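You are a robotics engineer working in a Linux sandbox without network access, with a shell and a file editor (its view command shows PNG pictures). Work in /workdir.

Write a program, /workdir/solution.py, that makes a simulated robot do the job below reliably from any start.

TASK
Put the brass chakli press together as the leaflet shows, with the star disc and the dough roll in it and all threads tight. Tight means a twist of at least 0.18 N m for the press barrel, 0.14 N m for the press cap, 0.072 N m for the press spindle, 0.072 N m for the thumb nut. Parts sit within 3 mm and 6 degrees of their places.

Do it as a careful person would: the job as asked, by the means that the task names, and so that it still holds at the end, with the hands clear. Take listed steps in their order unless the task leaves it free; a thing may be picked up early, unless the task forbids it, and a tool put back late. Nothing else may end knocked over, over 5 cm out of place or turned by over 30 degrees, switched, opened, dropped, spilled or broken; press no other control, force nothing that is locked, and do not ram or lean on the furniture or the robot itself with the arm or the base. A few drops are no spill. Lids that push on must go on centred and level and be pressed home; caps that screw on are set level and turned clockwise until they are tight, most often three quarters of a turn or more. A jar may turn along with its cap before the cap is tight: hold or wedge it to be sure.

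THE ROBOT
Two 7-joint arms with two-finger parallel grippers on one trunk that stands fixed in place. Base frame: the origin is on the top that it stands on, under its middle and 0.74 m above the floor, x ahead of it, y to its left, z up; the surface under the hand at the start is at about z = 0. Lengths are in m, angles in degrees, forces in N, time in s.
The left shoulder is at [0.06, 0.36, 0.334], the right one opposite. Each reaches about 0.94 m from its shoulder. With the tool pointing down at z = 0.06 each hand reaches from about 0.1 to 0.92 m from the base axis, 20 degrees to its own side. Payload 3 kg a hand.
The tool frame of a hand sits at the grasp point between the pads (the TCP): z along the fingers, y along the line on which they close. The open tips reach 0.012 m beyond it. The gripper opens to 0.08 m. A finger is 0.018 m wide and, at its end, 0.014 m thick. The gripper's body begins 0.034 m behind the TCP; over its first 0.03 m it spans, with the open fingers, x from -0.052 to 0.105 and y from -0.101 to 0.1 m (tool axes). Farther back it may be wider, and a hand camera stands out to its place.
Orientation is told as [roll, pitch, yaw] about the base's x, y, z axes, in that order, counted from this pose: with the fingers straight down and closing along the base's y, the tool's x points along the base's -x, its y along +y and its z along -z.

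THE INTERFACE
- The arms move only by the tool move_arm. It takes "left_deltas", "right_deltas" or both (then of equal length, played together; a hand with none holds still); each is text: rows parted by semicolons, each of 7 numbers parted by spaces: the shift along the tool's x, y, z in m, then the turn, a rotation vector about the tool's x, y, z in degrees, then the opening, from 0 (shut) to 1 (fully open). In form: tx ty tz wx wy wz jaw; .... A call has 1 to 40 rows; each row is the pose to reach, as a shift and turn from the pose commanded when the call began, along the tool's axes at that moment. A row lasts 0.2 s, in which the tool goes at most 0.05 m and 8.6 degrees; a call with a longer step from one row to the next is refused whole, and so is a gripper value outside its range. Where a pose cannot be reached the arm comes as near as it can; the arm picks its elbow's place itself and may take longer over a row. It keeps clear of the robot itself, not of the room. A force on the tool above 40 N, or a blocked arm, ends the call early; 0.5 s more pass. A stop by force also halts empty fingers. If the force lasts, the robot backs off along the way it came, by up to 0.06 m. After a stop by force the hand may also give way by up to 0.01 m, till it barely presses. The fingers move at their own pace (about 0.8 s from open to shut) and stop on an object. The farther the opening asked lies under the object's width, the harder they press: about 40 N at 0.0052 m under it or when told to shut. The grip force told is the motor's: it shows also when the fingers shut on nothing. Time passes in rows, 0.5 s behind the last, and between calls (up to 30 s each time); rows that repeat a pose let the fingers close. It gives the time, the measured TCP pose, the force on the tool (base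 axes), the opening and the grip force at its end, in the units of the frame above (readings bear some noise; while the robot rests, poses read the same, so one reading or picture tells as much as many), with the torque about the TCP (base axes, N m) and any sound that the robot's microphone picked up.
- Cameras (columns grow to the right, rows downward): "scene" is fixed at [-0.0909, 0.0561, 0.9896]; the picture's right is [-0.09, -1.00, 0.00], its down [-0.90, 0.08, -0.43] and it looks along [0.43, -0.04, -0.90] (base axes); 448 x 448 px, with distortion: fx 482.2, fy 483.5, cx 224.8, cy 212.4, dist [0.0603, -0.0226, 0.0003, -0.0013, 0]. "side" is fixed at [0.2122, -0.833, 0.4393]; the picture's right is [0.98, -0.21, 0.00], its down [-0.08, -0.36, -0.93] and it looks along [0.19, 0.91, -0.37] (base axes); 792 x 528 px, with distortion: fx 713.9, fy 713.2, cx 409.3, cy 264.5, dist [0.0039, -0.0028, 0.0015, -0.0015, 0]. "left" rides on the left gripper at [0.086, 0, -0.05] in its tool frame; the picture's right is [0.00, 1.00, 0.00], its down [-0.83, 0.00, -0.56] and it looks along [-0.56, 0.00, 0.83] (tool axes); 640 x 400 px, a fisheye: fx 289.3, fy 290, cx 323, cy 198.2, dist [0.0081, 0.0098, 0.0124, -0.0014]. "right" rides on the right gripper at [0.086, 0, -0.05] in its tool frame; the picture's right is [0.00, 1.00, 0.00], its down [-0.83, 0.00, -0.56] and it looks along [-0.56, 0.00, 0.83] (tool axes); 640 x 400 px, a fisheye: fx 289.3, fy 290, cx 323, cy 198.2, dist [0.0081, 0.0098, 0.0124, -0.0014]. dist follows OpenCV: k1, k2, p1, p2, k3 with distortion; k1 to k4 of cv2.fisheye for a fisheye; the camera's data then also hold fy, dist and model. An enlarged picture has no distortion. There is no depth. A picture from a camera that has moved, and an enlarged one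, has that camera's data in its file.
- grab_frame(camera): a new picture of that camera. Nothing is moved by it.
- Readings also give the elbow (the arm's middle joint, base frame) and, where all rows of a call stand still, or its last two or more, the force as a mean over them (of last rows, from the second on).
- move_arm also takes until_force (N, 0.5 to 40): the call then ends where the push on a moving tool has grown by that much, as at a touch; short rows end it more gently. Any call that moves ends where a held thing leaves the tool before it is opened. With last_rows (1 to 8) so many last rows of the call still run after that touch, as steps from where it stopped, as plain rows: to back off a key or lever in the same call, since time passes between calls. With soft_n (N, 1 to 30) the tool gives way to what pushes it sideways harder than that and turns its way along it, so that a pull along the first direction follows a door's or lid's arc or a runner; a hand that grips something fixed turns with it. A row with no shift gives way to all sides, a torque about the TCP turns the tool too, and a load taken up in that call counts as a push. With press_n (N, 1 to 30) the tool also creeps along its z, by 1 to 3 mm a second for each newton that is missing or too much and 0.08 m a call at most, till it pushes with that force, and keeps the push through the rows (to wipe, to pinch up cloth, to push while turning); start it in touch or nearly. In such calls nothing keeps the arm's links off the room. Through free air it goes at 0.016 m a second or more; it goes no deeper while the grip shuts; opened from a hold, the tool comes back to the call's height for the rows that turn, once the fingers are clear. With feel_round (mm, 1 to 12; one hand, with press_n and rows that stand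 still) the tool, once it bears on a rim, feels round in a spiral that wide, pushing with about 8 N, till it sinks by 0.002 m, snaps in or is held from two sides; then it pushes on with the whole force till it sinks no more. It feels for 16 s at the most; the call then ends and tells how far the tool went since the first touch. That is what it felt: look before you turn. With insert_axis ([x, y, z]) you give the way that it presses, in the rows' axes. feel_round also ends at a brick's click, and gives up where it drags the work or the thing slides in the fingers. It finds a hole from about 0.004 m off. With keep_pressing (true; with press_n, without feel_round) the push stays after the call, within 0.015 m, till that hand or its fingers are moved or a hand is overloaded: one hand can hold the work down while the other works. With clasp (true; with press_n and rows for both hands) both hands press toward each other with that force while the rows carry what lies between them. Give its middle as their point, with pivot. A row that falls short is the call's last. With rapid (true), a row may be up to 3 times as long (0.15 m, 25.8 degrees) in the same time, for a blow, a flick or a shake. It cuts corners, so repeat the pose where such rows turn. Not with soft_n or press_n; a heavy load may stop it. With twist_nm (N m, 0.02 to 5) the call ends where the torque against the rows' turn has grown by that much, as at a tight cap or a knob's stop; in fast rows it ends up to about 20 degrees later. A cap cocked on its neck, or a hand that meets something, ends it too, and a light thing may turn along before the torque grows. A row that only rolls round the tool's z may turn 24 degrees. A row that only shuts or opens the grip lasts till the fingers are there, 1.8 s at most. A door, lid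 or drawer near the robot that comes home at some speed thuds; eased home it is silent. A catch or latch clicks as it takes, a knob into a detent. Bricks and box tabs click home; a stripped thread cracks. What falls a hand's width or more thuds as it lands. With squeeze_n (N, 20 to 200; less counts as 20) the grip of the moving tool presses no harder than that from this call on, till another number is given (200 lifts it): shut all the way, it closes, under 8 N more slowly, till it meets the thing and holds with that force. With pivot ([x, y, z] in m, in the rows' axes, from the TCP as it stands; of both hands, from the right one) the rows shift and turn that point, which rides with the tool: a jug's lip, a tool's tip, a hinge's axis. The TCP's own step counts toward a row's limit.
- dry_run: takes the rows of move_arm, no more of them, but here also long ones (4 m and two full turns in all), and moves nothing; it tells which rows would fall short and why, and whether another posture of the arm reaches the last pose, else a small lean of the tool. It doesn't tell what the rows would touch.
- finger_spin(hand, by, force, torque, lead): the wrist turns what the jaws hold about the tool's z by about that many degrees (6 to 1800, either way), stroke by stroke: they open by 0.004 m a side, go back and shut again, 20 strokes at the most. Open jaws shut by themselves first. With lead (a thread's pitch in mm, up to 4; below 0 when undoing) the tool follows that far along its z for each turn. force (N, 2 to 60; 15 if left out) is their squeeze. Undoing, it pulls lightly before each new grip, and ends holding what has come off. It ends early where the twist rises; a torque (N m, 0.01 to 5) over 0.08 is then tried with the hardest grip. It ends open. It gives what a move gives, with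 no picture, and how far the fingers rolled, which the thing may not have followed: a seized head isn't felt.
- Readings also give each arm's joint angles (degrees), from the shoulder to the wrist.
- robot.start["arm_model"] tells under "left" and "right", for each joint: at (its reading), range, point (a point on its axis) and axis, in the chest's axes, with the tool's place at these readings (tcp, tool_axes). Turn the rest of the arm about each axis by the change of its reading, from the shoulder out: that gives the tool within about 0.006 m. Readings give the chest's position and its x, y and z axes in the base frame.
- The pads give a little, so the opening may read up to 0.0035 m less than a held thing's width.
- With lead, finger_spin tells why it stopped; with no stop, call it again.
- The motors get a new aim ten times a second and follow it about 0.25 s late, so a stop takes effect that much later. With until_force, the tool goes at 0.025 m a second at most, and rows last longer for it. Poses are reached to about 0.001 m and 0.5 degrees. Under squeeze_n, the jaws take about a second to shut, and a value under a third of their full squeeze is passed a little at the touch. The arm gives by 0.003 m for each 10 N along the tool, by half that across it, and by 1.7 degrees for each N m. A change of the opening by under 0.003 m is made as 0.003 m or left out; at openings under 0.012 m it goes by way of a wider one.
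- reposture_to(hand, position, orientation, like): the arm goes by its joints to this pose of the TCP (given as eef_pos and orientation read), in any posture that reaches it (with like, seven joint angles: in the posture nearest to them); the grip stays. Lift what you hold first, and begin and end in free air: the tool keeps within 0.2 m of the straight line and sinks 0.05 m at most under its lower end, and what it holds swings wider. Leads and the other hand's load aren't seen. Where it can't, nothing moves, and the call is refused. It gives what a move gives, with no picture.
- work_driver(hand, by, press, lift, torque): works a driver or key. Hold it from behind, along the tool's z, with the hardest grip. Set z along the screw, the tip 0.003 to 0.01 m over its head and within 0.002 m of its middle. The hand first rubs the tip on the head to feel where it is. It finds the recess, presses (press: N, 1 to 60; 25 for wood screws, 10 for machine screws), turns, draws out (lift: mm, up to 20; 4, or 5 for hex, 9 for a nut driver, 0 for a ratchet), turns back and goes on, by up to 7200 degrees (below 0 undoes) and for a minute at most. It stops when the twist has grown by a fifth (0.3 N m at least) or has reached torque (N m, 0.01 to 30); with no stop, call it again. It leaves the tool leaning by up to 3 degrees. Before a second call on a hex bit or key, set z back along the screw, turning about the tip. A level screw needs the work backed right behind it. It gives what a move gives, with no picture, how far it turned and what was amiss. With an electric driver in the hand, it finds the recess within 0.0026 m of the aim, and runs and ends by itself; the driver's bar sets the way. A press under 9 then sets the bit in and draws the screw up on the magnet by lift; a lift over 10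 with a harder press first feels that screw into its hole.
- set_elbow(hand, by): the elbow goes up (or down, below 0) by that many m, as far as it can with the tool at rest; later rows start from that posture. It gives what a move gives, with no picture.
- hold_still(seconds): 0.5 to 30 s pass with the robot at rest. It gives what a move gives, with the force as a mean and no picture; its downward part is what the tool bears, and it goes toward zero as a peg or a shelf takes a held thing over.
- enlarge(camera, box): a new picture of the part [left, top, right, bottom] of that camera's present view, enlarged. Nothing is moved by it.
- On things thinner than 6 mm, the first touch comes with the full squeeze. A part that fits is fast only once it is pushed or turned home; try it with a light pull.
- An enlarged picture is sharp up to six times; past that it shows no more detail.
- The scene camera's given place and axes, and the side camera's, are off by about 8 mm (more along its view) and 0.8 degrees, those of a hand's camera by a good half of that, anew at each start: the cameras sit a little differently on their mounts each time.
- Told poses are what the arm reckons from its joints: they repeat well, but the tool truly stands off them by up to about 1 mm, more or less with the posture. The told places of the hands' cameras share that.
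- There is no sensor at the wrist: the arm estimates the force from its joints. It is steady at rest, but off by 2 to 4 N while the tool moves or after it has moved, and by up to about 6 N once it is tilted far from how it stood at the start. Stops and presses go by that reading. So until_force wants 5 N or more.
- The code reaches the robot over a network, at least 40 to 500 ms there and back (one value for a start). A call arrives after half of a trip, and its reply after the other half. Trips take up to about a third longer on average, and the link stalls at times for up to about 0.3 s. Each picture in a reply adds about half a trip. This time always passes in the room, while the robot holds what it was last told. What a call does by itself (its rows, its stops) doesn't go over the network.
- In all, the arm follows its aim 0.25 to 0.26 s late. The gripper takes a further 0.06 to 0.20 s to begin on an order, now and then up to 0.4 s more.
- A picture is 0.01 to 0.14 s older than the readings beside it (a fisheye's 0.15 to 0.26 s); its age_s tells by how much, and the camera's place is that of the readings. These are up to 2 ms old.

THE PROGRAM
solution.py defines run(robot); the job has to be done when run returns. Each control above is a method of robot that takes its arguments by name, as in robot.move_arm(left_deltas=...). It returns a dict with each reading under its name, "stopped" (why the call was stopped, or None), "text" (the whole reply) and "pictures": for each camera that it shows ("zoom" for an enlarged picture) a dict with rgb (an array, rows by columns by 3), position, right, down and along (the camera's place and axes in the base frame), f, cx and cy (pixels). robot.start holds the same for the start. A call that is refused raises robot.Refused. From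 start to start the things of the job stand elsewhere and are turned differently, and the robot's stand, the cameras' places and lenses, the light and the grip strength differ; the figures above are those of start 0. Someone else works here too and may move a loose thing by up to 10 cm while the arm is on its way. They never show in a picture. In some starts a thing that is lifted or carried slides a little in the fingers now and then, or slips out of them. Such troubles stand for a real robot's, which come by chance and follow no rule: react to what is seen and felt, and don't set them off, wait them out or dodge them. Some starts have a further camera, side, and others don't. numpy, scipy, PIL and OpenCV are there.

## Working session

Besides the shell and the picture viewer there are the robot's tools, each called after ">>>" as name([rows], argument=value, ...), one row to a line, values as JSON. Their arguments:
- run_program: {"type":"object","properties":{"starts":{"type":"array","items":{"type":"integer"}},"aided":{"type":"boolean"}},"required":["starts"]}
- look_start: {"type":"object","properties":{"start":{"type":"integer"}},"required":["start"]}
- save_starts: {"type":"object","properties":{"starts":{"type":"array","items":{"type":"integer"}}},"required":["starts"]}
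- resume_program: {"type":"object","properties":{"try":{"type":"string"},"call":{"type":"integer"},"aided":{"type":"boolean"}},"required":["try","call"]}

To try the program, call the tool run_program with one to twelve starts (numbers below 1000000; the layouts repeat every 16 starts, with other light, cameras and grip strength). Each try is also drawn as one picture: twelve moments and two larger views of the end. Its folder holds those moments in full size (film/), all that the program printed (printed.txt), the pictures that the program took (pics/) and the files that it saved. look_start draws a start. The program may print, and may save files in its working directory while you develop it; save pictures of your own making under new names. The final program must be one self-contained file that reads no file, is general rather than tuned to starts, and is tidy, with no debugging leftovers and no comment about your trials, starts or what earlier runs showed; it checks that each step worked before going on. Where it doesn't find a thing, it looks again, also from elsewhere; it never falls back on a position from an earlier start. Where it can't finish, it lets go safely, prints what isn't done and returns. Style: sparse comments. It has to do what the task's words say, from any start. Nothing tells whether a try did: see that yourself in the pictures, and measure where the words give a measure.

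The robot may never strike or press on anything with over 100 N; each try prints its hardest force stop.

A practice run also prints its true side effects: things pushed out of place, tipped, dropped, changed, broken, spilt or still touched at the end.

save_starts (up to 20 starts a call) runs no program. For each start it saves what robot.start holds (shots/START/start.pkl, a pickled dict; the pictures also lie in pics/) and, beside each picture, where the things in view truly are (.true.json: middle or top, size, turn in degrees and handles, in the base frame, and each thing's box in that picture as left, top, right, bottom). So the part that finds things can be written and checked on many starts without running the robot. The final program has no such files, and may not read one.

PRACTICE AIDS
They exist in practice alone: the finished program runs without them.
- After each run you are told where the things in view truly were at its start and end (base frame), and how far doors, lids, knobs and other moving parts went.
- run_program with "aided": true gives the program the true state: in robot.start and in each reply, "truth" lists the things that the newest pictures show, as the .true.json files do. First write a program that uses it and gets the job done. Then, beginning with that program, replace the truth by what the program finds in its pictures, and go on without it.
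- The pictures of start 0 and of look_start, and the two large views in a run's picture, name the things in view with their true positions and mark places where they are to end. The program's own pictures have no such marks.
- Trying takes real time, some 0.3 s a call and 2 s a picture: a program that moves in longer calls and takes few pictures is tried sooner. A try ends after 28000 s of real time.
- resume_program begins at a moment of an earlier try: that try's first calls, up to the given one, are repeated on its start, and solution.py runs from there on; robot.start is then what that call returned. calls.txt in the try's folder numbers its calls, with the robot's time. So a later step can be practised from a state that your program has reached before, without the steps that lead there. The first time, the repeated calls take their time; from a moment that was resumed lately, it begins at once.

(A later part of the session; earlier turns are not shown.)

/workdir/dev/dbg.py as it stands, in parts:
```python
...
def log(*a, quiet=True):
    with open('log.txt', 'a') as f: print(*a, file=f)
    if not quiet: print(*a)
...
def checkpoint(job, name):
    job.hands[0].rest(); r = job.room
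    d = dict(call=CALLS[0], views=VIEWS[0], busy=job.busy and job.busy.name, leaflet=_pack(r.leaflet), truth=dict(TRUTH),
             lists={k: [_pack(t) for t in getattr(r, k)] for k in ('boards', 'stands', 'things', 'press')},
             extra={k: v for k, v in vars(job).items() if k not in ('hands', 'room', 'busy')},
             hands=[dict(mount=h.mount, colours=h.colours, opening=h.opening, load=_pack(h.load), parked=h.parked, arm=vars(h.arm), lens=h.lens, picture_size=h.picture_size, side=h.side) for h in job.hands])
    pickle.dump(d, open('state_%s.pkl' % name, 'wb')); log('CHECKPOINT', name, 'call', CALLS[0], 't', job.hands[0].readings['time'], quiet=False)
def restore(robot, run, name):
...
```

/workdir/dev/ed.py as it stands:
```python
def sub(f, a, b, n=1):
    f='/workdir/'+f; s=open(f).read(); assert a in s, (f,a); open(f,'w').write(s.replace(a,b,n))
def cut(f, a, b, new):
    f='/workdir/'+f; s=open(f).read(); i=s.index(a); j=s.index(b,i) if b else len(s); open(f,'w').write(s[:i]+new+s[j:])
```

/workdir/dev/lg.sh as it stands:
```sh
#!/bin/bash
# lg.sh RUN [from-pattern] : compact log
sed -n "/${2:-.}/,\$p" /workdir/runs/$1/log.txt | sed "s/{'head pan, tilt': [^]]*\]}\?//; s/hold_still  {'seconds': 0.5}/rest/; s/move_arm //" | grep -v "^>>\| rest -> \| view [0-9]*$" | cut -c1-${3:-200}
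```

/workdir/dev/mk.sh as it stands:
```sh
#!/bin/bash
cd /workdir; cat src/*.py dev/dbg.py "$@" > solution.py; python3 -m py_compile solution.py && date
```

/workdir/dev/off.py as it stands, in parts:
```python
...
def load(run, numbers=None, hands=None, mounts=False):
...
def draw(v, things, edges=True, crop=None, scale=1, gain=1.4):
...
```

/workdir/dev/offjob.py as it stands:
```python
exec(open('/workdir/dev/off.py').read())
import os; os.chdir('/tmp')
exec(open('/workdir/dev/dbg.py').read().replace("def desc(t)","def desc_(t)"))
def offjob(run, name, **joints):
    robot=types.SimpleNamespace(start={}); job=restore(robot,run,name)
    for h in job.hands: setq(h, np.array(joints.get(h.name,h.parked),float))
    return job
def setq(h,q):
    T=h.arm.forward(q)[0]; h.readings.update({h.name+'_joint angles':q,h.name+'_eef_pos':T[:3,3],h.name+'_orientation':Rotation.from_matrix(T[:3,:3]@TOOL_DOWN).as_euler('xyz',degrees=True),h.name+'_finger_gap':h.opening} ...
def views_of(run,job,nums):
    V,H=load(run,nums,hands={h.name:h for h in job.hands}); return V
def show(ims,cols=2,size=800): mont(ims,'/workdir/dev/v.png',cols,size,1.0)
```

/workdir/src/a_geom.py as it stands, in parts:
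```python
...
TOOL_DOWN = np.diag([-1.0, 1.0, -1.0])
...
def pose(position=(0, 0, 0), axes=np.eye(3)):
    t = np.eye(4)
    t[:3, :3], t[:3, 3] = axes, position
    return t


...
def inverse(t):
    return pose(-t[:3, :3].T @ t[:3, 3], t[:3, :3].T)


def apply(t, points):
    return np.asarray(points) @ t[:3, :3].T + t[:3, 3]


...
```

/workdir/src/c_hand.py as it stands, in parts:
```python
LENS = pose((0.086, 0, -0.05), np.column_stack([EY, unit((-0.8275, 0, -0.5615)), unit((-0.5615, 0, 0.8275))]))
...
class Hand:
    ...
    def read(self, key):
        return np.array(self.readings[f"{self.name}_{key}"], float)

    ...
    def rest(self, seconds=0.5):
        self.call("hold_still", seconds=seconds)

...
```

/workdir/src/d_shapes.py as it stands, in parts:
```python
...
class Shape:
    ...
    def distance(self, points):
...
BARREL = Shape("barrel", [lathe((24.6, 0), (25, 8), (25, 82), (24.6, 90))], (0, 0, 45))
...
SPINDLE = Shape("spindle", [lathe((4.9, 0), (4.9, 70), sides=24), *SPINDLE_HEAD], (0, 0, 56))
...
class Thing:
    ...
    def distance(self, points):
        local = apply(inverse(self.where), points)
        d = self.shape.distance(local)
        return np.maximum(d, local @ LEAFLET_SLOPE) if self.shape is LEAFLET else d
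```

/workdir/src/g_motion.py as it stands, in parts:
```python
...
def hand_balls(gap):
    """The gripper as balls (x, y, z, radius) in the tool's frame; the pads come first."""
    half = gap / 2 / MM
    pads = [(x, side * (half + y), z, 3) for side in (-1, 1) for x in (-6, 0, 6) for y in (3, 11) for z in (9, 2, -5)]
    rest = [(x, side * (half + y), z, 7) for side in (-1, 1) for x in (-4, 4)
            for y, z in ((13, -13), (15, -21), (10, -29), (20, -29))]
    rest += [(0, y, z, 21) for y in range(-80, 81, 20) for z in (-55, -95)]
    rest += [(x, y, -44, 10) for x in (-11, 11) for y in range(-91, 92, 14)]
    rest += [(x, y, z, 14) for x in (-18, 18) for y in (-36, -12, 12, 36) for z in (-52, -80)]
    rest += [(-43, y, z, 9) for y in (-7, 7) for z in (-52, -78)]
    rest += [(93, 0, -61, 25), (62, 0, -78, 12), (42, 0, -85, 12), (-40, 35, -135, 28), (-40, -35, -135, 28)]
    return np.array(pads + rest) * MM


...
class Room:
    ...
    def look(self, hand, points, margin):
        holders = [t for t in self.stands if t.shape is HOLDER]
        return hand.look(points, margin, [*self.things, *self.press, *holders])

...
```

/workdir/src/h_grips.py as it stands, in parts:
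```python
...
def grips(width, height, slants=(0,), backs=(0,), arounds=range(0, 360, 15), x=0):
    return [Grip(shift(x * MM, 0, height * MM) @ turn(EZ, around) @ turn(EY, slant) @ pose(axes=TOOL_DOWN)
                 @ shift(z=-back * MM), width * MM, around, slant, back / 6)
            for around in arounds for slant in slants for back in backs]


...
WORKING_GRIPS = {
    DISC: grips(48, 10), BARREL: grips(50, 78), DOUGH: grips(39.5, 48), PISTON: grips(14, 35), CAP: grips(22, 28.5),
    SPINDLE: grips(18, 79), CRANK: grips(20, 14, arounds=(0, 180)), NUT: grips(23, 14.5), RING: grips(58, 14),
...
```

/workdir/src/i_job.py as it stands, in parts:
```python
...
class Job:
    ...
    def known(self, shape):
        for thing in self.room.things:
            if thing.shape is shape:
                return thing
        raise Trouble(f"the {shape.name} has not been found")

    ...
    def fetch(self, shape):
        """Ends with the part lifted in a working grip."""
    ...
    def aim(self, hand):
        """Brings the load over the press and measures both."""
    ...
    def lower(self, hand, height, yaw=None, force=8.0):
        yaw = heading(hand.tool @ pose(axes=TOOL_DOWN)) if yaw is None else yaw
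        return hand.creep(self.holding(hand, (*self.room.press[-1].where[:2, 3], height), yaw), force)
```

```bash
cd /workdir; dev/lg.sh 009_start12 "CHECKPOINT disc_aimed" 240 | head -70; grep "fit(calib\|measure_load" runs/009_start12/log.txt
```

```text
CHECKPOINT disc_aimed call 92 t 130.6
   #93 9 rows to -0.0006 -0.0002 0.0435 0.32 -0.5 0 0 {'until_force': 8.0} -> r t132.9 p[0.2853, 0.0298, 0.0355] o[0.1, -0.3, 0.1] F[0.9, -0.9, -1.0] Tz-0.03 gap0.0231 g0 q[64, 22, -3, 145, 5, 13, 57] STOP stopped in row 9 (right hand): the
<< lower 0.0s 
touch True
   #95 1 rows to 0 0 0 0 0 0 0.39 {'squeeze_n': 200} -> r t134.4 p[0.2854, 0.0298, 0.0354] o[0.2, -0.4, 0.1] F[0.4, -1.0, -1.4] Tz-0.05 gap0.0310 g0 q[64, 22, -3, 145, 5, 13, 57]  
<< let_go 0.0s star disc  foot [285.   29.9  25.2] lean 0.3 axis [ 0.002 -0.006  1.   ] head -104.7 q 0.98
   #96 3 rows to -0.0005 0.0002 -0.07 0 0 0 0.39  -> r t135.6 p[0.2853, 0.0295, 0.1056] o[0.2, -0.4, 0.1] F[0.4, 0.1, -1.2] Tz-0.02 gap0.0310 g0 q[66, 10, -5, 147, 2, 23, 59]  
CHECKPOINT disc call 99 t 138.1
<< plan_pick 0.8s barrel     foot [ 357.9 -153.8   31.8] lean 90.0 axis [0.662 0.75  0.   ] head -131.4 q 0.81 | pick right cost 1.2 around 180 slant -45 open 66
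   #100 1 rows to 0 0 0 0 0 0 1 {'squeeze_n': 200} -> r t140.1 p[0.2854, 0.0296, 0.1053] o[0.2, -0.4, 0.1] F[0.2, 0.0, -1.0] Tz-0.01 gap0.0796 g0 q[66, 10, -5, 147, 2, 23, 59]  
   #101 reposture_to   -> r t143.5 p[0.3871, -0.1204, 0.1267] o[0.1, -0.1, 80.2] F[1.1, -0.9, 0.0] Tz-0.15 gap0.0796 g0 q[44, 0, -8, 155, 1, 24, -44]  
   #104 reposture_to   -> r t147.9 p[0.3874, -0.1201, 0.1266] o[0.0, -0.3, -20.2] F[1.0, -0.2, -1.6] Tz0.06 gap0.0796 g0 q[43, 0, -6, 155, -1, 24, 57]  
      fit(inspect) barrel     foot [ 357.7 -154.    32.5] lean 89.7 axis [0.659 0.752 0.005] head 145.2 q 0.51
<< inspect 0.3s barrel     foot [417.  -86.4  32.9] lean 90.3 axis [-0.659 -0.752 -0.005] head -131.2 q 0.51
<< plan_pick 0.8s barrel     foot [417.  -86.4  32.9] lean 90.3 axis [-0.659 -0.752 -0.005] head -131.2 q 0.51 | pick left cost 2.7 around 180 slant -60 open 66
   #107 1 rows to 0 0 0 0 0 0 1 {'squeeze_n': 200} -> l t151.0 p[0.2405, 0.48, 0.5299] o[-0.1, 0.0, -18.6] F[0.1, 0.3, -0.4] Tz-0.01 gap0.0801 g0 q[-24, -59, -4, 135, -4, 103, -46]  
   #108 reposture_to   -> r t153.4 p[0.4198, -0.1206, 0.4204] o[0.0, 0.0, 23.3] F[0.3, -0.5, -1.1] Tz0.01 gap0.0796 g0 q[20, -24, 12, 129, 5, 74, 6]  
   #109 reposture_to   -> r t156.2 p[0.2403, -0.4802, 0.5297] o[-0.1, 0.0, 18.7] F[0.5, -0.7, -1.2] Tz-0.02 gap0.0796 g0 q[-23, -59, -5, 135, -4, 103, -45]  
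   #110 reposture_to   -> l t158.8 p[0.4412, 0.2452, 0.4562] o[4.0, 4.7, -65.2] F[1.3, 0.4, 0.1] Tz0.04 gap0.0801 g0 q[9, -29, 8, 129, -2, 80, -48]  
   #111 reposture_to   -> l t161.2 p[0.3003, -0.1193, 0.2999] o[0.0, 0.2, -114.8] F[0.1, 1.3, -0.8] Tz-0.09 gap0.0801 g0 q[39, 0, 24, 123, 0, 57, -51]  
   #112 reposture_to   -> l t162.7 p[0.3878, -0.1201, 0.1281] o[0.0, -0.2, -119.8] F[0.0, 1.4, 0.2] Tz-0.07 gap0.0801 g0 q[38, 24, 17, 121, -11, 37, -57]  
   #115 reposture_to   -> l t167.8 p[0.3877, -0.1198, 0.1279] o[-0.2, 0.0, 140.1] F[-0.3, 0.6, -0.5] Tz-0.11 gap0.0801 g0 q[22, 27, 34, 120, -24, 40, -148]  
      fit(inspect) barrel     foot [417.1 -86.5  33.2] lean 90.1 axis [-0.657 -0.754 -0.002] head -44.4 q 0.77
<< inspect 0.4s barrel     foot [417.1 -86.5  33.2] lean 90.1 axis [-0.657 -0.754 -0.002] head -131.1 q 0.77
<< plan_pick 0.7s barrel     foot [417.1 -86.5  33.2] lean 90.1 axis [-0.657 -0.754 -0.002] head -131.1 q 0.77 | pick left cost 2.0 around 180 slant -55 open 66
   #118 1 rows to 0 0 0 0 0 0 0.82 {'squeeze_n': 200} -> l t171.0 p[0.3877, -0.1198, 0.1279] o[-0.2, 0.0, 140.1] F[-0.3, 0.8, -0.4] Tz-0.12 gap0.0660 g0 q[22, 27, 34, 120, -24, 40, -148]  
   #119 reposture_to   -> l t173.2 p[0.3001, -0.142, 0.3002] o[0.0, 0.2, -158.8] F[0.3, 0.8, 0.0] Tz0.02 gap0.0660 g0 q[41, 4, 24, 119, -2, 57, -93]  
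   #120 reposture_to   -> l t175.3 p[0.3492, -0.1637, 0.0743] o[-0.3, 34.9, -131.1] F[2.1, 0.3, 0.4] Tz0.15 gap0.0660 g0 q[66, 40, 4, 100, -37, 64, -38]  
      fit(pick_up) barrel     foot [416.8 -86.2  33.8] lean 90.4 axis [-0.663 -0.749 -0.007] head -132.7 q 0.61
      fit(pick_up) barrel     foot [416.9 -86.4  33.5] lean 90.3 axis [-0.656 -0.755 -0.006] head -91.8 q 0.70
   #123 9 rows to -0.0002 0.0004 0.0411 0.17 0.02 0.21 0.82 {'until_force': 8.0} -> l t178.9 p[0.3592, -0.1538, 0.0549] o[0.5, 35.0, -130.6] F[1.3, -1.2, -0.4] Tz0.13 gap0.0660 g0 q[65, 41, 3, 102, -39, 61, -37] STOP stopped in row 8 (left 
   #124 3 rows to -0 0 -0.05 0 0 0 0.82  -> l t180.1 p[0.3397, -0.1759, 0.0956] o[-0.1, 35.3, -131.4] F[0.8, 1.3, -0.7] Tz0.10 gap0.0660 g0 q[66, 38, 5, 99, -37, 67, -39]  
<< pick_up TROUBLE the hand met something on its way to the barrel
<< fetch TROUBLE the hand met something on its way to the barrel
      fit(calibrate) ring       foot [284.9  30.4   0. ] lean 0.0 axis [ 0. -0.  1.] head -0.0 q 0.95
      fit(calibrate) ring       foot [284.9  30.5   0. ] lean 0.0 axis [0. 0. 1.] head -0.0 q 0.94
      fit(calibrate) ring       foot [284.7  30.9  -0. ] lean 0.0 axis [0. 0. 1.] head -0.0 q 0.98
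      fit(calibrate) ring       foot [284.7  30.9  -0. ] lean 0.0 axis [-0. -0.  1.] head 0.0 q 0.95
>> measure_load right 
      fit(measure_load) star disc  foot [ 0.3  0.1 10.3] lean 179.5 axis [-0.007 -0.004 -1.   ] head -75.2 q 0.98
<< measure_load 0.1s star disc  foot [ 0.3  0.1 10.3] lean 179.5 axis [-0.007 -0.004 -1.   ] head -75.2 q 0.98
```

```bash
cd /workdir && grep "#93 \|#123 " runs/009_start12/log.txt | cut -c150-900; ls runs/009_start12 runs/009_start12/film | head -80; grep -A12 "<< take_stock" runs/009_start12/log.txt | cut -c1-150
```

```text
.9, -1.0] Tz-0.03 gap0.0231 g0 q[64, 22, -3, 145, 5, 13, 57] STOP stopped in row 9 (right hand): the held thing left the tool; the commanded pose is now the measured one {'head pan, tilt': [12.6, 68.8], 'stopped in row 9 (right hand)': 'the held thing left the tool; the commanded pose is now the measured one'}
 F[1.3, -1.2, -0.4] Tz0.13 gap0.0660 g0 q[65, 41, 3, 102, -39, 61, -37] STOP stopped in row 8 (left hand): the force on the tool changed by as much as was asked; the commanded pose now lies on the row's line, as far along as the tool got {'head pan, tilt': [12.6, 68.8], 'stopped in row 8 (left hand)': "the force on the tool changed by as much as was asked; the commanded pose now lies on the row's line, as far along as the tool got"}
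runs/009_start12:
calls.txt
film
film.png
log.txt
pics
printed.txt
solution.py
state_disc.pkl
state_disc_aimed.pkl
state_known.pkl
v001.pkl
v002.pkl
v003.pkl
v004.pkl
v005.pkl
v006.pkl
v007.pkl
v008.pkl
v009.pkl
v010.pkl
v011.pkl
v012.pkl
v013.pkl
v014.pkl
v015.pkl
v016.pkl
v017.pkl
v018.pkl
v019.pkl
v020.pkl
v021.pkl
v022.pkl
v023.pkl
v024.pkl
v025.pkl
v026.pkl
v027.pkl
v028.pkl
v029.pkl
v030.pkl
v031.pkl
v032.pkl
v033.pkl
v034.pkl
v035.pkl
v036.pkl

runs/009_start12/film:
00_0s.png
01_13s.png
02_30s.png
03_42s.png
04_54s.png
05_66s.png
06_97s.png
07_111s.png
08_124s.png
09_140s.png
10_168s.png
11_180s.png
<< take_stock 13.3s spare disc foot [364.4 316.1  21.5] lean 2.7 axis [0.017 0.043 0.999] head -0.0 q 1.00
      star disc  foot [364.8 245.9  21.5] lean 2.4 axis [0.017 0.038 0.999] head -0.0 q 1.00
      spare disc foot [365.2 175.8  21.5] lean 1.3 axis [0.018 0.013 1.   ] head -0.0 q 1.00
      dough roll foot [278.4 235.2   7. ] lean 0.2 axis [0.003 0.003 1.   ] head -0.0 q 0.95
      piston     foot [228.  332.1   7.6] lean 0.2 axis [-0.001  0.003  1.   ] head 0.0 q 0.96
      barrel     foot [ 357.9 -153.8   31.8] lean 90.0 axis [0.662 0.75  0.   ] head -131.4 q 0.81
      thumb nut  foot [ 228.3 -228.5    7.9] lean 9.8 axis [ 0.071 -0.155  0.985] head 0.6 q 0.93
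      crank      foot [ 374.3 -209.     7.5] lean 2.7 axis [0.006 0.047 0.999] head 24.8 q 0.72
      cap        foot [ 246.1 -129.7    6.1] lean 2.8 axis [-0.045  0.02   0.999] head 0.1 q 0.73
      spindle    foot [ 360.8 -248.9    7.3] lean 0.5 axis [-0.005 -0.008  1.   ] head -0.0 q 0.60
<< get_to_know 16.1s 
   #67 hold_still  {'seconds': 0.5} -> l t97.2 p[0.2405, 0.48, 0.5299] o[-0.1, 0.0, -18.6] F[0.1, 0.4, -0.6] Tz0.03 gap0.0801 g0 q[-24, -59, -4, 135, 
CHECKPOINT known call 67 t 97.2
```

View /workdir/runs/009_start12/film.png

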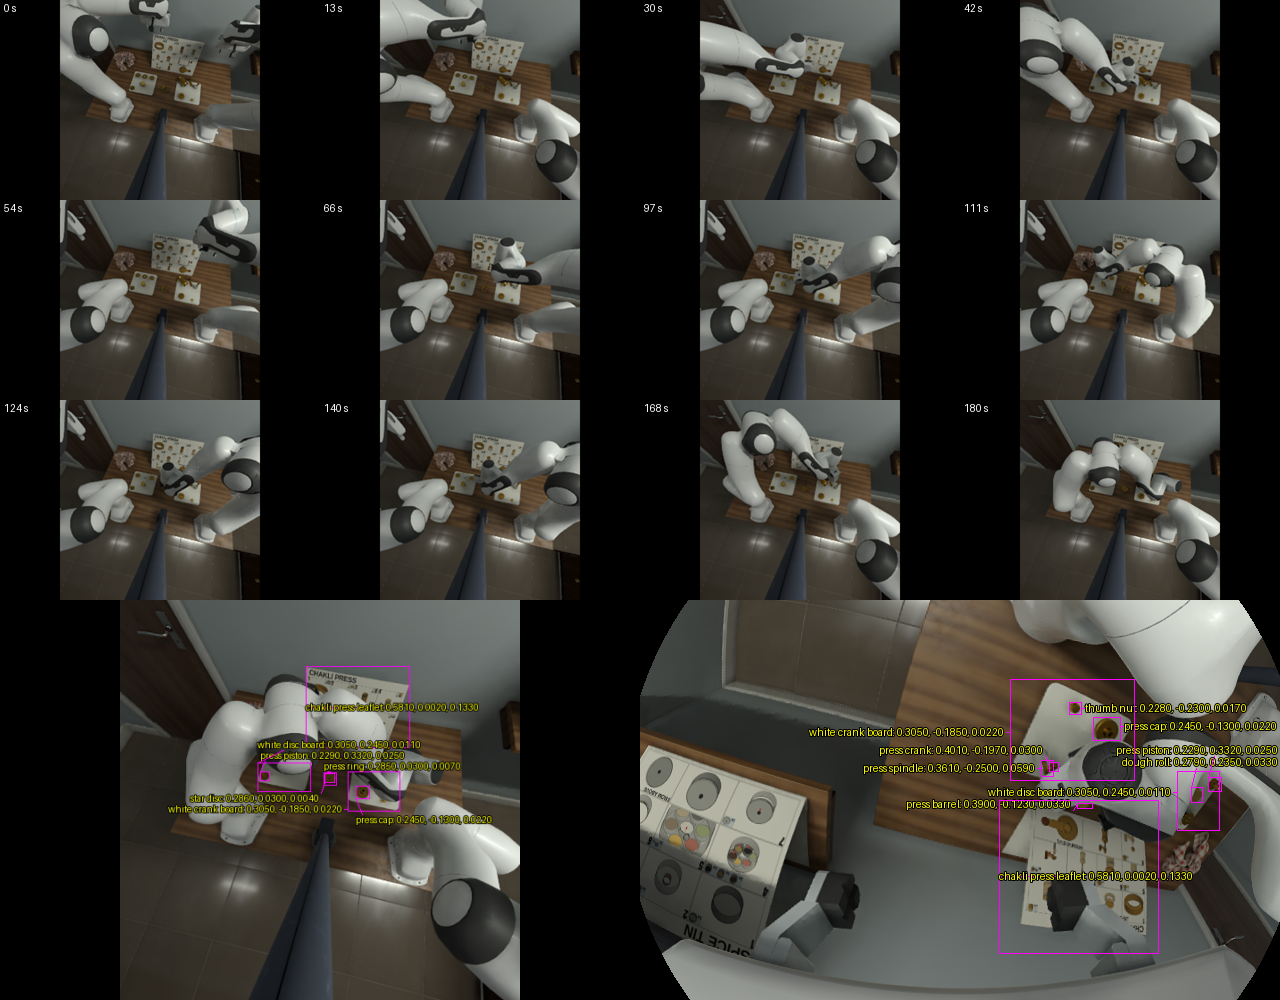

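```bash
cd /workdir && cat > dev/t12.py <<'EOF'
exec(open('/workdir/dev/offjob.py').read())
job=offjob('009_start12','disc',left=[65, 41, 3, 102, -39, 61, -37]); L=job.hands[0]; room=job.room
T=pose((0.3592, -0.1538, 0.0549),Rotation.from_euler('xyz',[0.5, 35.0, -130.6],degrees=True).as_matrix()@TOOL_DOWN)
b=hand_balls(0.066); P=apply(T,b[:,:3])
for t in room.things+room.stands:
    d=t.distance(P)-b[:,3]; k=d.argmin(); print(t.shape.name, round(d[k]*1000,1), b[k]*1000)
print(apply(inverse(T),job.known(SPINDLE).where@np.array([0,0,0.1014,1]))[:3] if 0 else apply(inverse(T),apply(job.known(SPINDLE).where,(0,0,0.1014))))
print(T)
V=views_of('009_start12',job,[34,35,36])
show([draw(v,[t for t in v.others],scale=1,edges=False) for v in V],3,640)
EOF
python3 dev/t12.py
```

```text
spare disc 403.3 [ 11. -91. -44.  10.]
spare disc 269.3 [  6. -44.   9.   3.]
dough roll 313.7 [ 11. -91. -44.  10.]
piston 418.4 [ 11. -91. -44.  10.]
barrel 9.0 [ -6. -36.   9.   3.]
thumb nut 81.4 [-43.  -7. -52.   9.]
crank 18.8 [ 6. 44.  9.  3.]
cap 42.4 [-11. -91. -44.  10.]
spindle 7.5 [  0.  60. -95.  21.]
pedestal 413.5 [ 11. -91. -44.  10.]
pedestal 346.3 [ 11. -91. -44.  10.]
pedestal 279.4 [  6. -44.   9.   3.]
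holder 34.3 [-18.  36. -52.  14.]
[-0.0281  0.064  -0.0848]
[[ 0.5331  0.756   0.3799  0.3592]
 [ 0.622  -0.6545  0.4298 -0.1538]
 [ 0.5736  0.0071 -0.8191  0.0549]
 [ 0.      0.      0.      1.    ]]
```

View /workdir/dev/v.png

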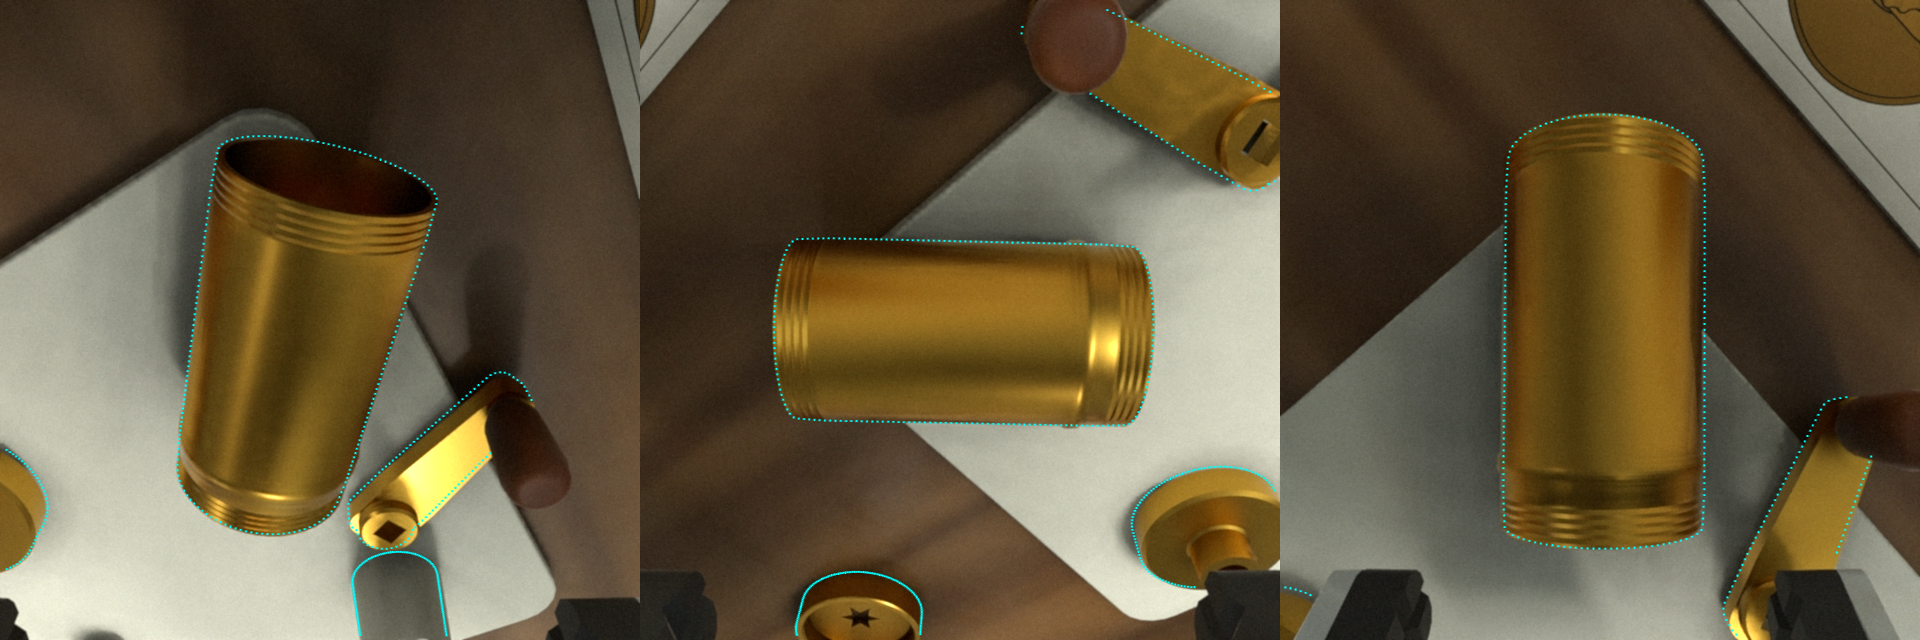

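```bash
cd /workdir && dev/lg.sh 009_start12 ">> pick_up" 200 | head -20; python3 - <<'EOF'
import cv2,pickle,numpy as np
ims=[]
for n in (27,28,29,30):
    d=pickle.load(open(f'/workdir/runs/009_start12/v{n:03d}.pkl','rb')); ims.append(np.clip(cv2.imdecode(d['rgb'],1)[:,:,::-1]*1.6,0,255).astype(np.uint8))
cv2.imwrite('/workdir/dev/v.png',np.vstack([np.hstack(ims[:2]),np.hstack(ims[2:])]))
EOF
```

```text
   #75 1 rows to 0 0 0 0 0 0 0.8 {'squeeze_n': 200} -> r t107.6 p[0.365, 0.2455, 0.0944] o[-0.1, 0.0, 60.1] F[1.4, -0.2, -0.7] Tz-0.01 gap0.0640 g0 q[67, 40, -5, 97, 4, 44, 1]  
   #76 reposture_to   -> r t109.3 p[0.3645, 0.2452, 0.0829] o[-0.1, -0.2, 105.1] F[-0.1, -0.5, 0.6] Tz0.04 gap0.0640 g0 q[54, 42, 11, 97, -10, 42, -36]  
      fit(pick_up) star disc  foot [364.4 244.9  22.9] lean 0.1 axis [ 0.    -0.001  1.   ] head -0.0 q 1.00
      fit(pick_up) star disc  foot [364.6 245.2  22.6] lean 0.2 axis [ 0.001 -0.003  1.   ] head -0.2 q 0.99
   #79 9 rows to 0.0001 -0.0001 0.0413 -0.11 0.13 0.12 0.8 {'until_force': 8.0} -> r t113.1 p[0.3646, 0.2448, 0.0413] o[-0.1, -0.3, 104.9] F[0.0, -1.2, -0.3] Tz-0.28 gap0.0640 g0 q[54, 46, 10, 95, -12
   #80 3 rows to -0.0002 -0.0001 0.0057 -0.11 0.13 0.12 0.8 {'until_force': 8.0} -> r t114.4 p[0.3643, 0.2453, 0.0353] o[0.4, 0.1, 104.9] F[-0.3, -0.6, -0.4] Tz-0.27 gap0.0640 g0 q[54, 47, 10, 94, -11
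   #81 2 rows to 0.0002 -0.0003 0.0027 0.39 -0.27 0.12 0.8 {'until_force': 8.0} -> r t115.5 p[0.3652, 0.245, 0.0329] o[-0.2, -0.3, 104.9] F[0.5, -0.1, -1.2] Tz-0.20 gap0.0640 g0 q[54, 47, 10, 95, -12,
   #82 1 rows to 0 0 0 0 0 0 0 {'squeeze_n': 200} -> r t117.2 p[0.365, 0.245, 0.0326] o[-0.2, -0.4, 104.6] F[0.4, 0.2, -0.9] Tz-0.16 gap0.0458 g45 q[54, 47, 10, 95, -12, 38, -34]  
   #84 3 rows to -0.0001 -0 -0.012 0 0 0 0  -> r t119.5 p[0.3646, 0.2452, 0.045] o[-0.2, -0.4, 104.6] F[0.3, -0.9, -2.1] Tz-0.01 gap0.0458 g45 q[54, 46, 10, 96, -12, 39, -34]  
   #85 4 rows to -0.0004 -0.0002 -0.058 0 0 0 0  -> r t121.0 p[0.365, 0.2448, 0.1028] o[-0.2, -0.3, 104.6] F[-0.9, 1.0, -0.9] Tz0.07 gap0.0458 g45 q[53, 40, 12, 97, -10, 44, -35]  
<< pick_up 0.1s 
<< fetch 0.8s 
   #86 reposture_to   -> r t123.3 p[0.2844, 0.0303, 0.0797] o[-0.2, -0.3, 119.8] F[0.1, -0.8, -0.6] Tz-0.03 gap0.0458 g46 q[41, 15, 17, 146, -12, 20, -51]  
   #89 reposture_to   -> r t128.0 p[0.2847, 0.0309, 0.0795] o[0.1, 0.0, 0.0] F[0.7, -0.7, -1.2] Tz-0.11 gap0.0458 g45 q[65, 14, -5, 146, 4, 20, 57]  
      fit(measure_load) star disc  foot [ 0.3  0.1 10.3] lean 179.5 axis [-0.007 -0.004 -1.   ] head -75.2 q 0.98
<< measure_load 0.1s star disc  foot [ 0.3  0.1 10.3] lean 179.5 axis [-0.007 -0.004 -1.   ] head -75.2 q 0.98
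      fit(aim) ring       foot [284.8  30.7  -0.1] lean 0.0 axis [-0. -0.  1.] head 0.0 q 0.95
<< aim 0.3s ring       foot [284.8  30.7  -0.1] lean 0.0 axis [-0. -0.  1.] head 0.0 q 0.95
CHECKPOINT disc_aimed call 92 t 130.6
   #93 9 rows to -0.0006 -0.0002 0.0435 0.32 -0.5 0 0 {'until_force': 8.0} -> r t132.9 p[0.2853, 0.0298, 0.0355] o[0.1, -0.3, 0.1] F[0.9, -0.9, -1.0] Tz-0.03 gap0.0231 g0 q[64, 22, -3, 145, 5, 13, 57]
```

View /workdir/dev/v.png

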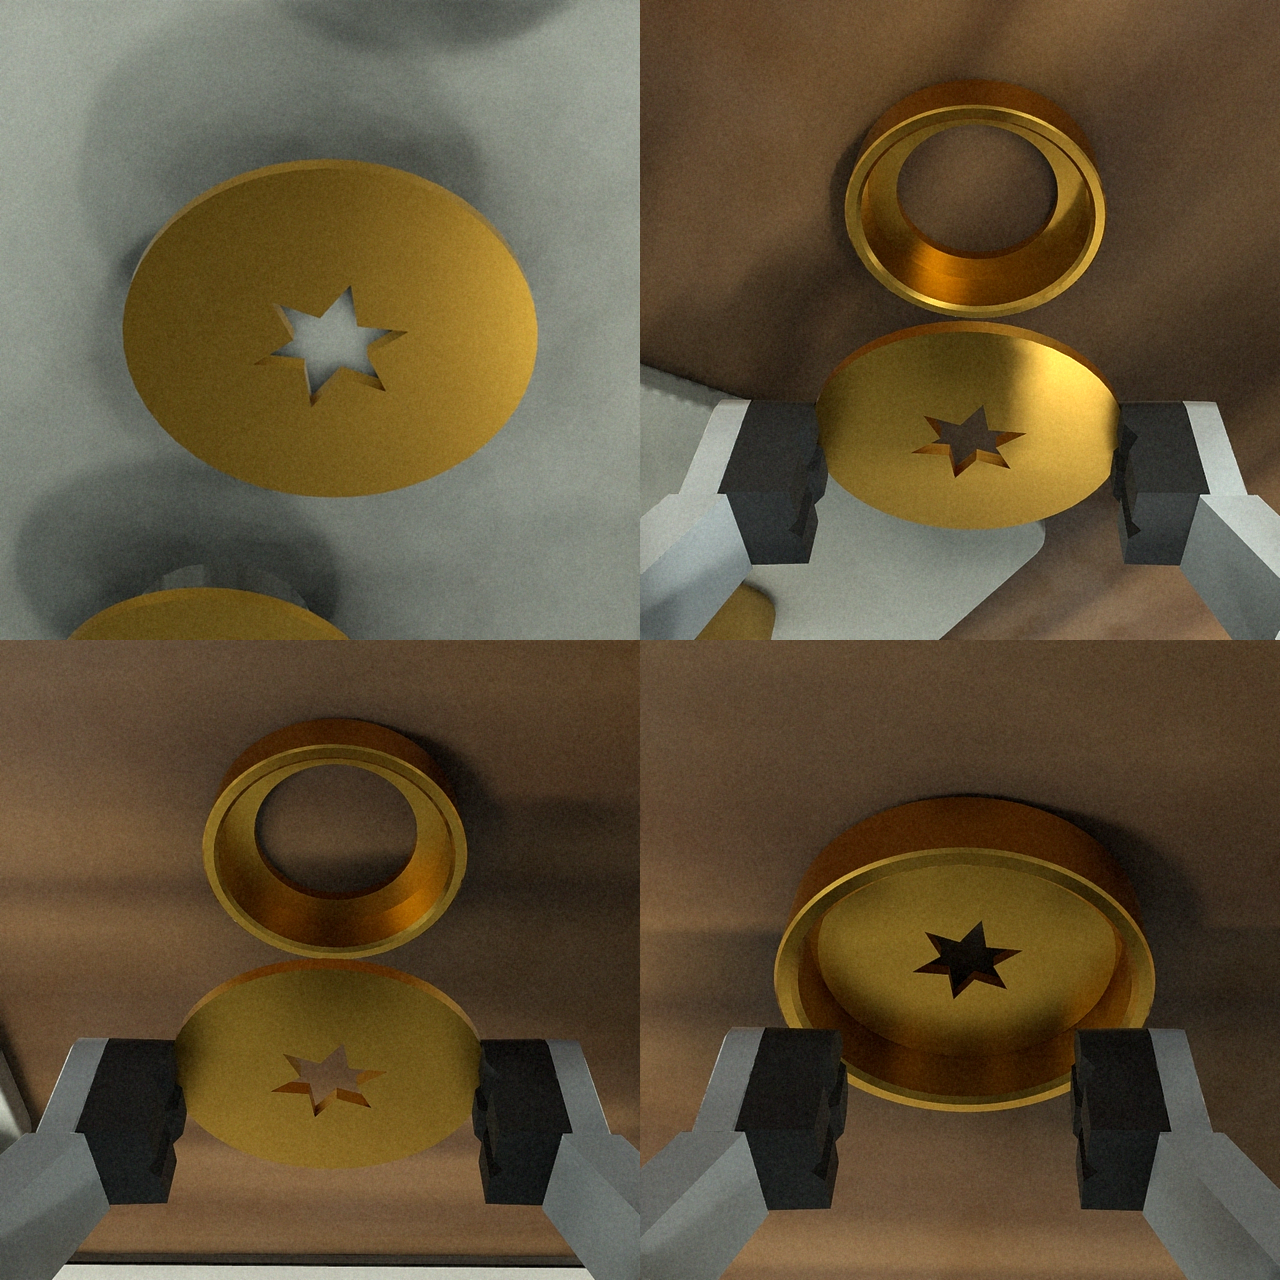

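```bash
cd /workdir && cat > /tmp/p.py <<'EOF'
exec(open('/workdir/dev/ed.py').read())
cut('src/g_motion.py','''    rest += [(0, y, z, 21)''','''    rest += [(93, 0''','''    rest += [(x, y, -44, 10) for x in (-12, 12) for y in range(-91, 92, 14)]
    rest += [(x, y, z, 18) for y in range(-84, 85, 21) for z in (-55, -78, -100)
             for x in (np.interp(abs(y), (16, 84), (-34, -12)), np.interp(abs(y), (40, 84), (17, 11)))]
''')
sub('src/h_grips.py','DISC: grips(48, 10)','DISC: grips(48, 8)')
EOF
python3 /tmp/p.py
cat > dev/e6.py <<'EOF'
def run(robot):
    job = restore(robot, '009_start12', 'disc'); room = job.room
    h = job.fetch(BARREL); job.aim(h); checkpoint(job, 'barrel_aimed')
    log('touch', job.lower(h, 0.016)); checkpoint(job, 'barrel_over')
    log('touch', job.lower(h, 0.004)); h.rest(); room.look(h, room.press[0].points, 0.015)
    checkpoint(job, 'barrel_on')
EOF
dev/mk.sh dev/e6.py
```

```text
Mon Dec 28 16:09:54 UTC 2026
```

>>> resume_program(try="runs/009_start12", call=99, aided=true)

```text
start 12: the program ran to its end; ended at 235 s after 62 calls; force stops 0; side effects: press barrel is still touched; picture: runs/010_start12/film.png
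truly, at the start (base frame, m): press ring middle [0.285, 0.03, 0.007], turned -90.0 degrees; star disc middle [0.365, 0.245, 0.023], turned -90.0 degrees; dough roll middle [0.279, 0.235, 0.033], turned 11.0 degrees; press piston middle [0.229, 0.332, 0.025], turned -54.0 degrees; press crank middle [0.401, -0.197, 0.03], turned 25.0 degrees; press barrel middle [0.387, -0.121, 0.033], turned 62.0 degrees; press cap middle [0.245, -0.13, 0.022], turned 158.0 degrees; press spindle middle [0.36, -0.25, 0.059], turned 90.0 degrees; thumb nut middle [0.228, -0.23, 0.017], turned -64.0 degrees; chakli press leaflet middle [0.581, 0.002, 0.133], turned -91.0 degrees; sieve disc middle [0.365, 0.175, 0.023], turned -90.0 degrees; white crank board middle [0.305, -0.185, 0.022], turned -90.0 degrees; ribbon disc middle [0.365, 0.315, 0.023], turned -90.0 degrees; white disc board middle [0.305, 0.245, 0.011], turned -90.0 degrees
truly, at the end (base frame, m): press ring middle [0.285, 0.03, 0.007], turned -90.0 degrees; star disc middle [0.286, 0.03, 0.004], turned 165.0 degrees; dough roll middle [0.279, 0.235, 0.033], turned 11.0 degrees; press piston middle [0.229, 0.332, 0.025], turned -54.0 degrees; press crank middle [0.401, -0.197, 0.03], turned 25.0 degrees; press barrel middle [0.285, 0.03, 0.054], turned 5.0 degrees; press cap middle [0.245, -0.13, 0.022], turned 158.0 degrees; press spindle middle [0.36, -0.25, 0.059], turned 90.0 degrees; thumb nut middle [0.228, -0.23, 0.017], turned -64.0 degrees; sieve disc middle [0.365, 0.175, 0.023], turned -90.0 degrees; white disc board middle [0.305, 0.245, 0.011], turned -90.0 degrees; white crank board middle [0.305, -0.185, 0.022], turned -90.0 degrees; chakli press leaflet middle [0.581, 0.002, 0.133], turned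 -91.0 degrees; ribbon disc middle [0.365, 0.315, 0.023], turned -90.0 degrees
CHECKPOINT barrel_aimed call 152 t 221.9
CHECKPOINT barrel_over call 156 t 230.2
CHECKPOINT barrel_on call 161 t 235.0
```

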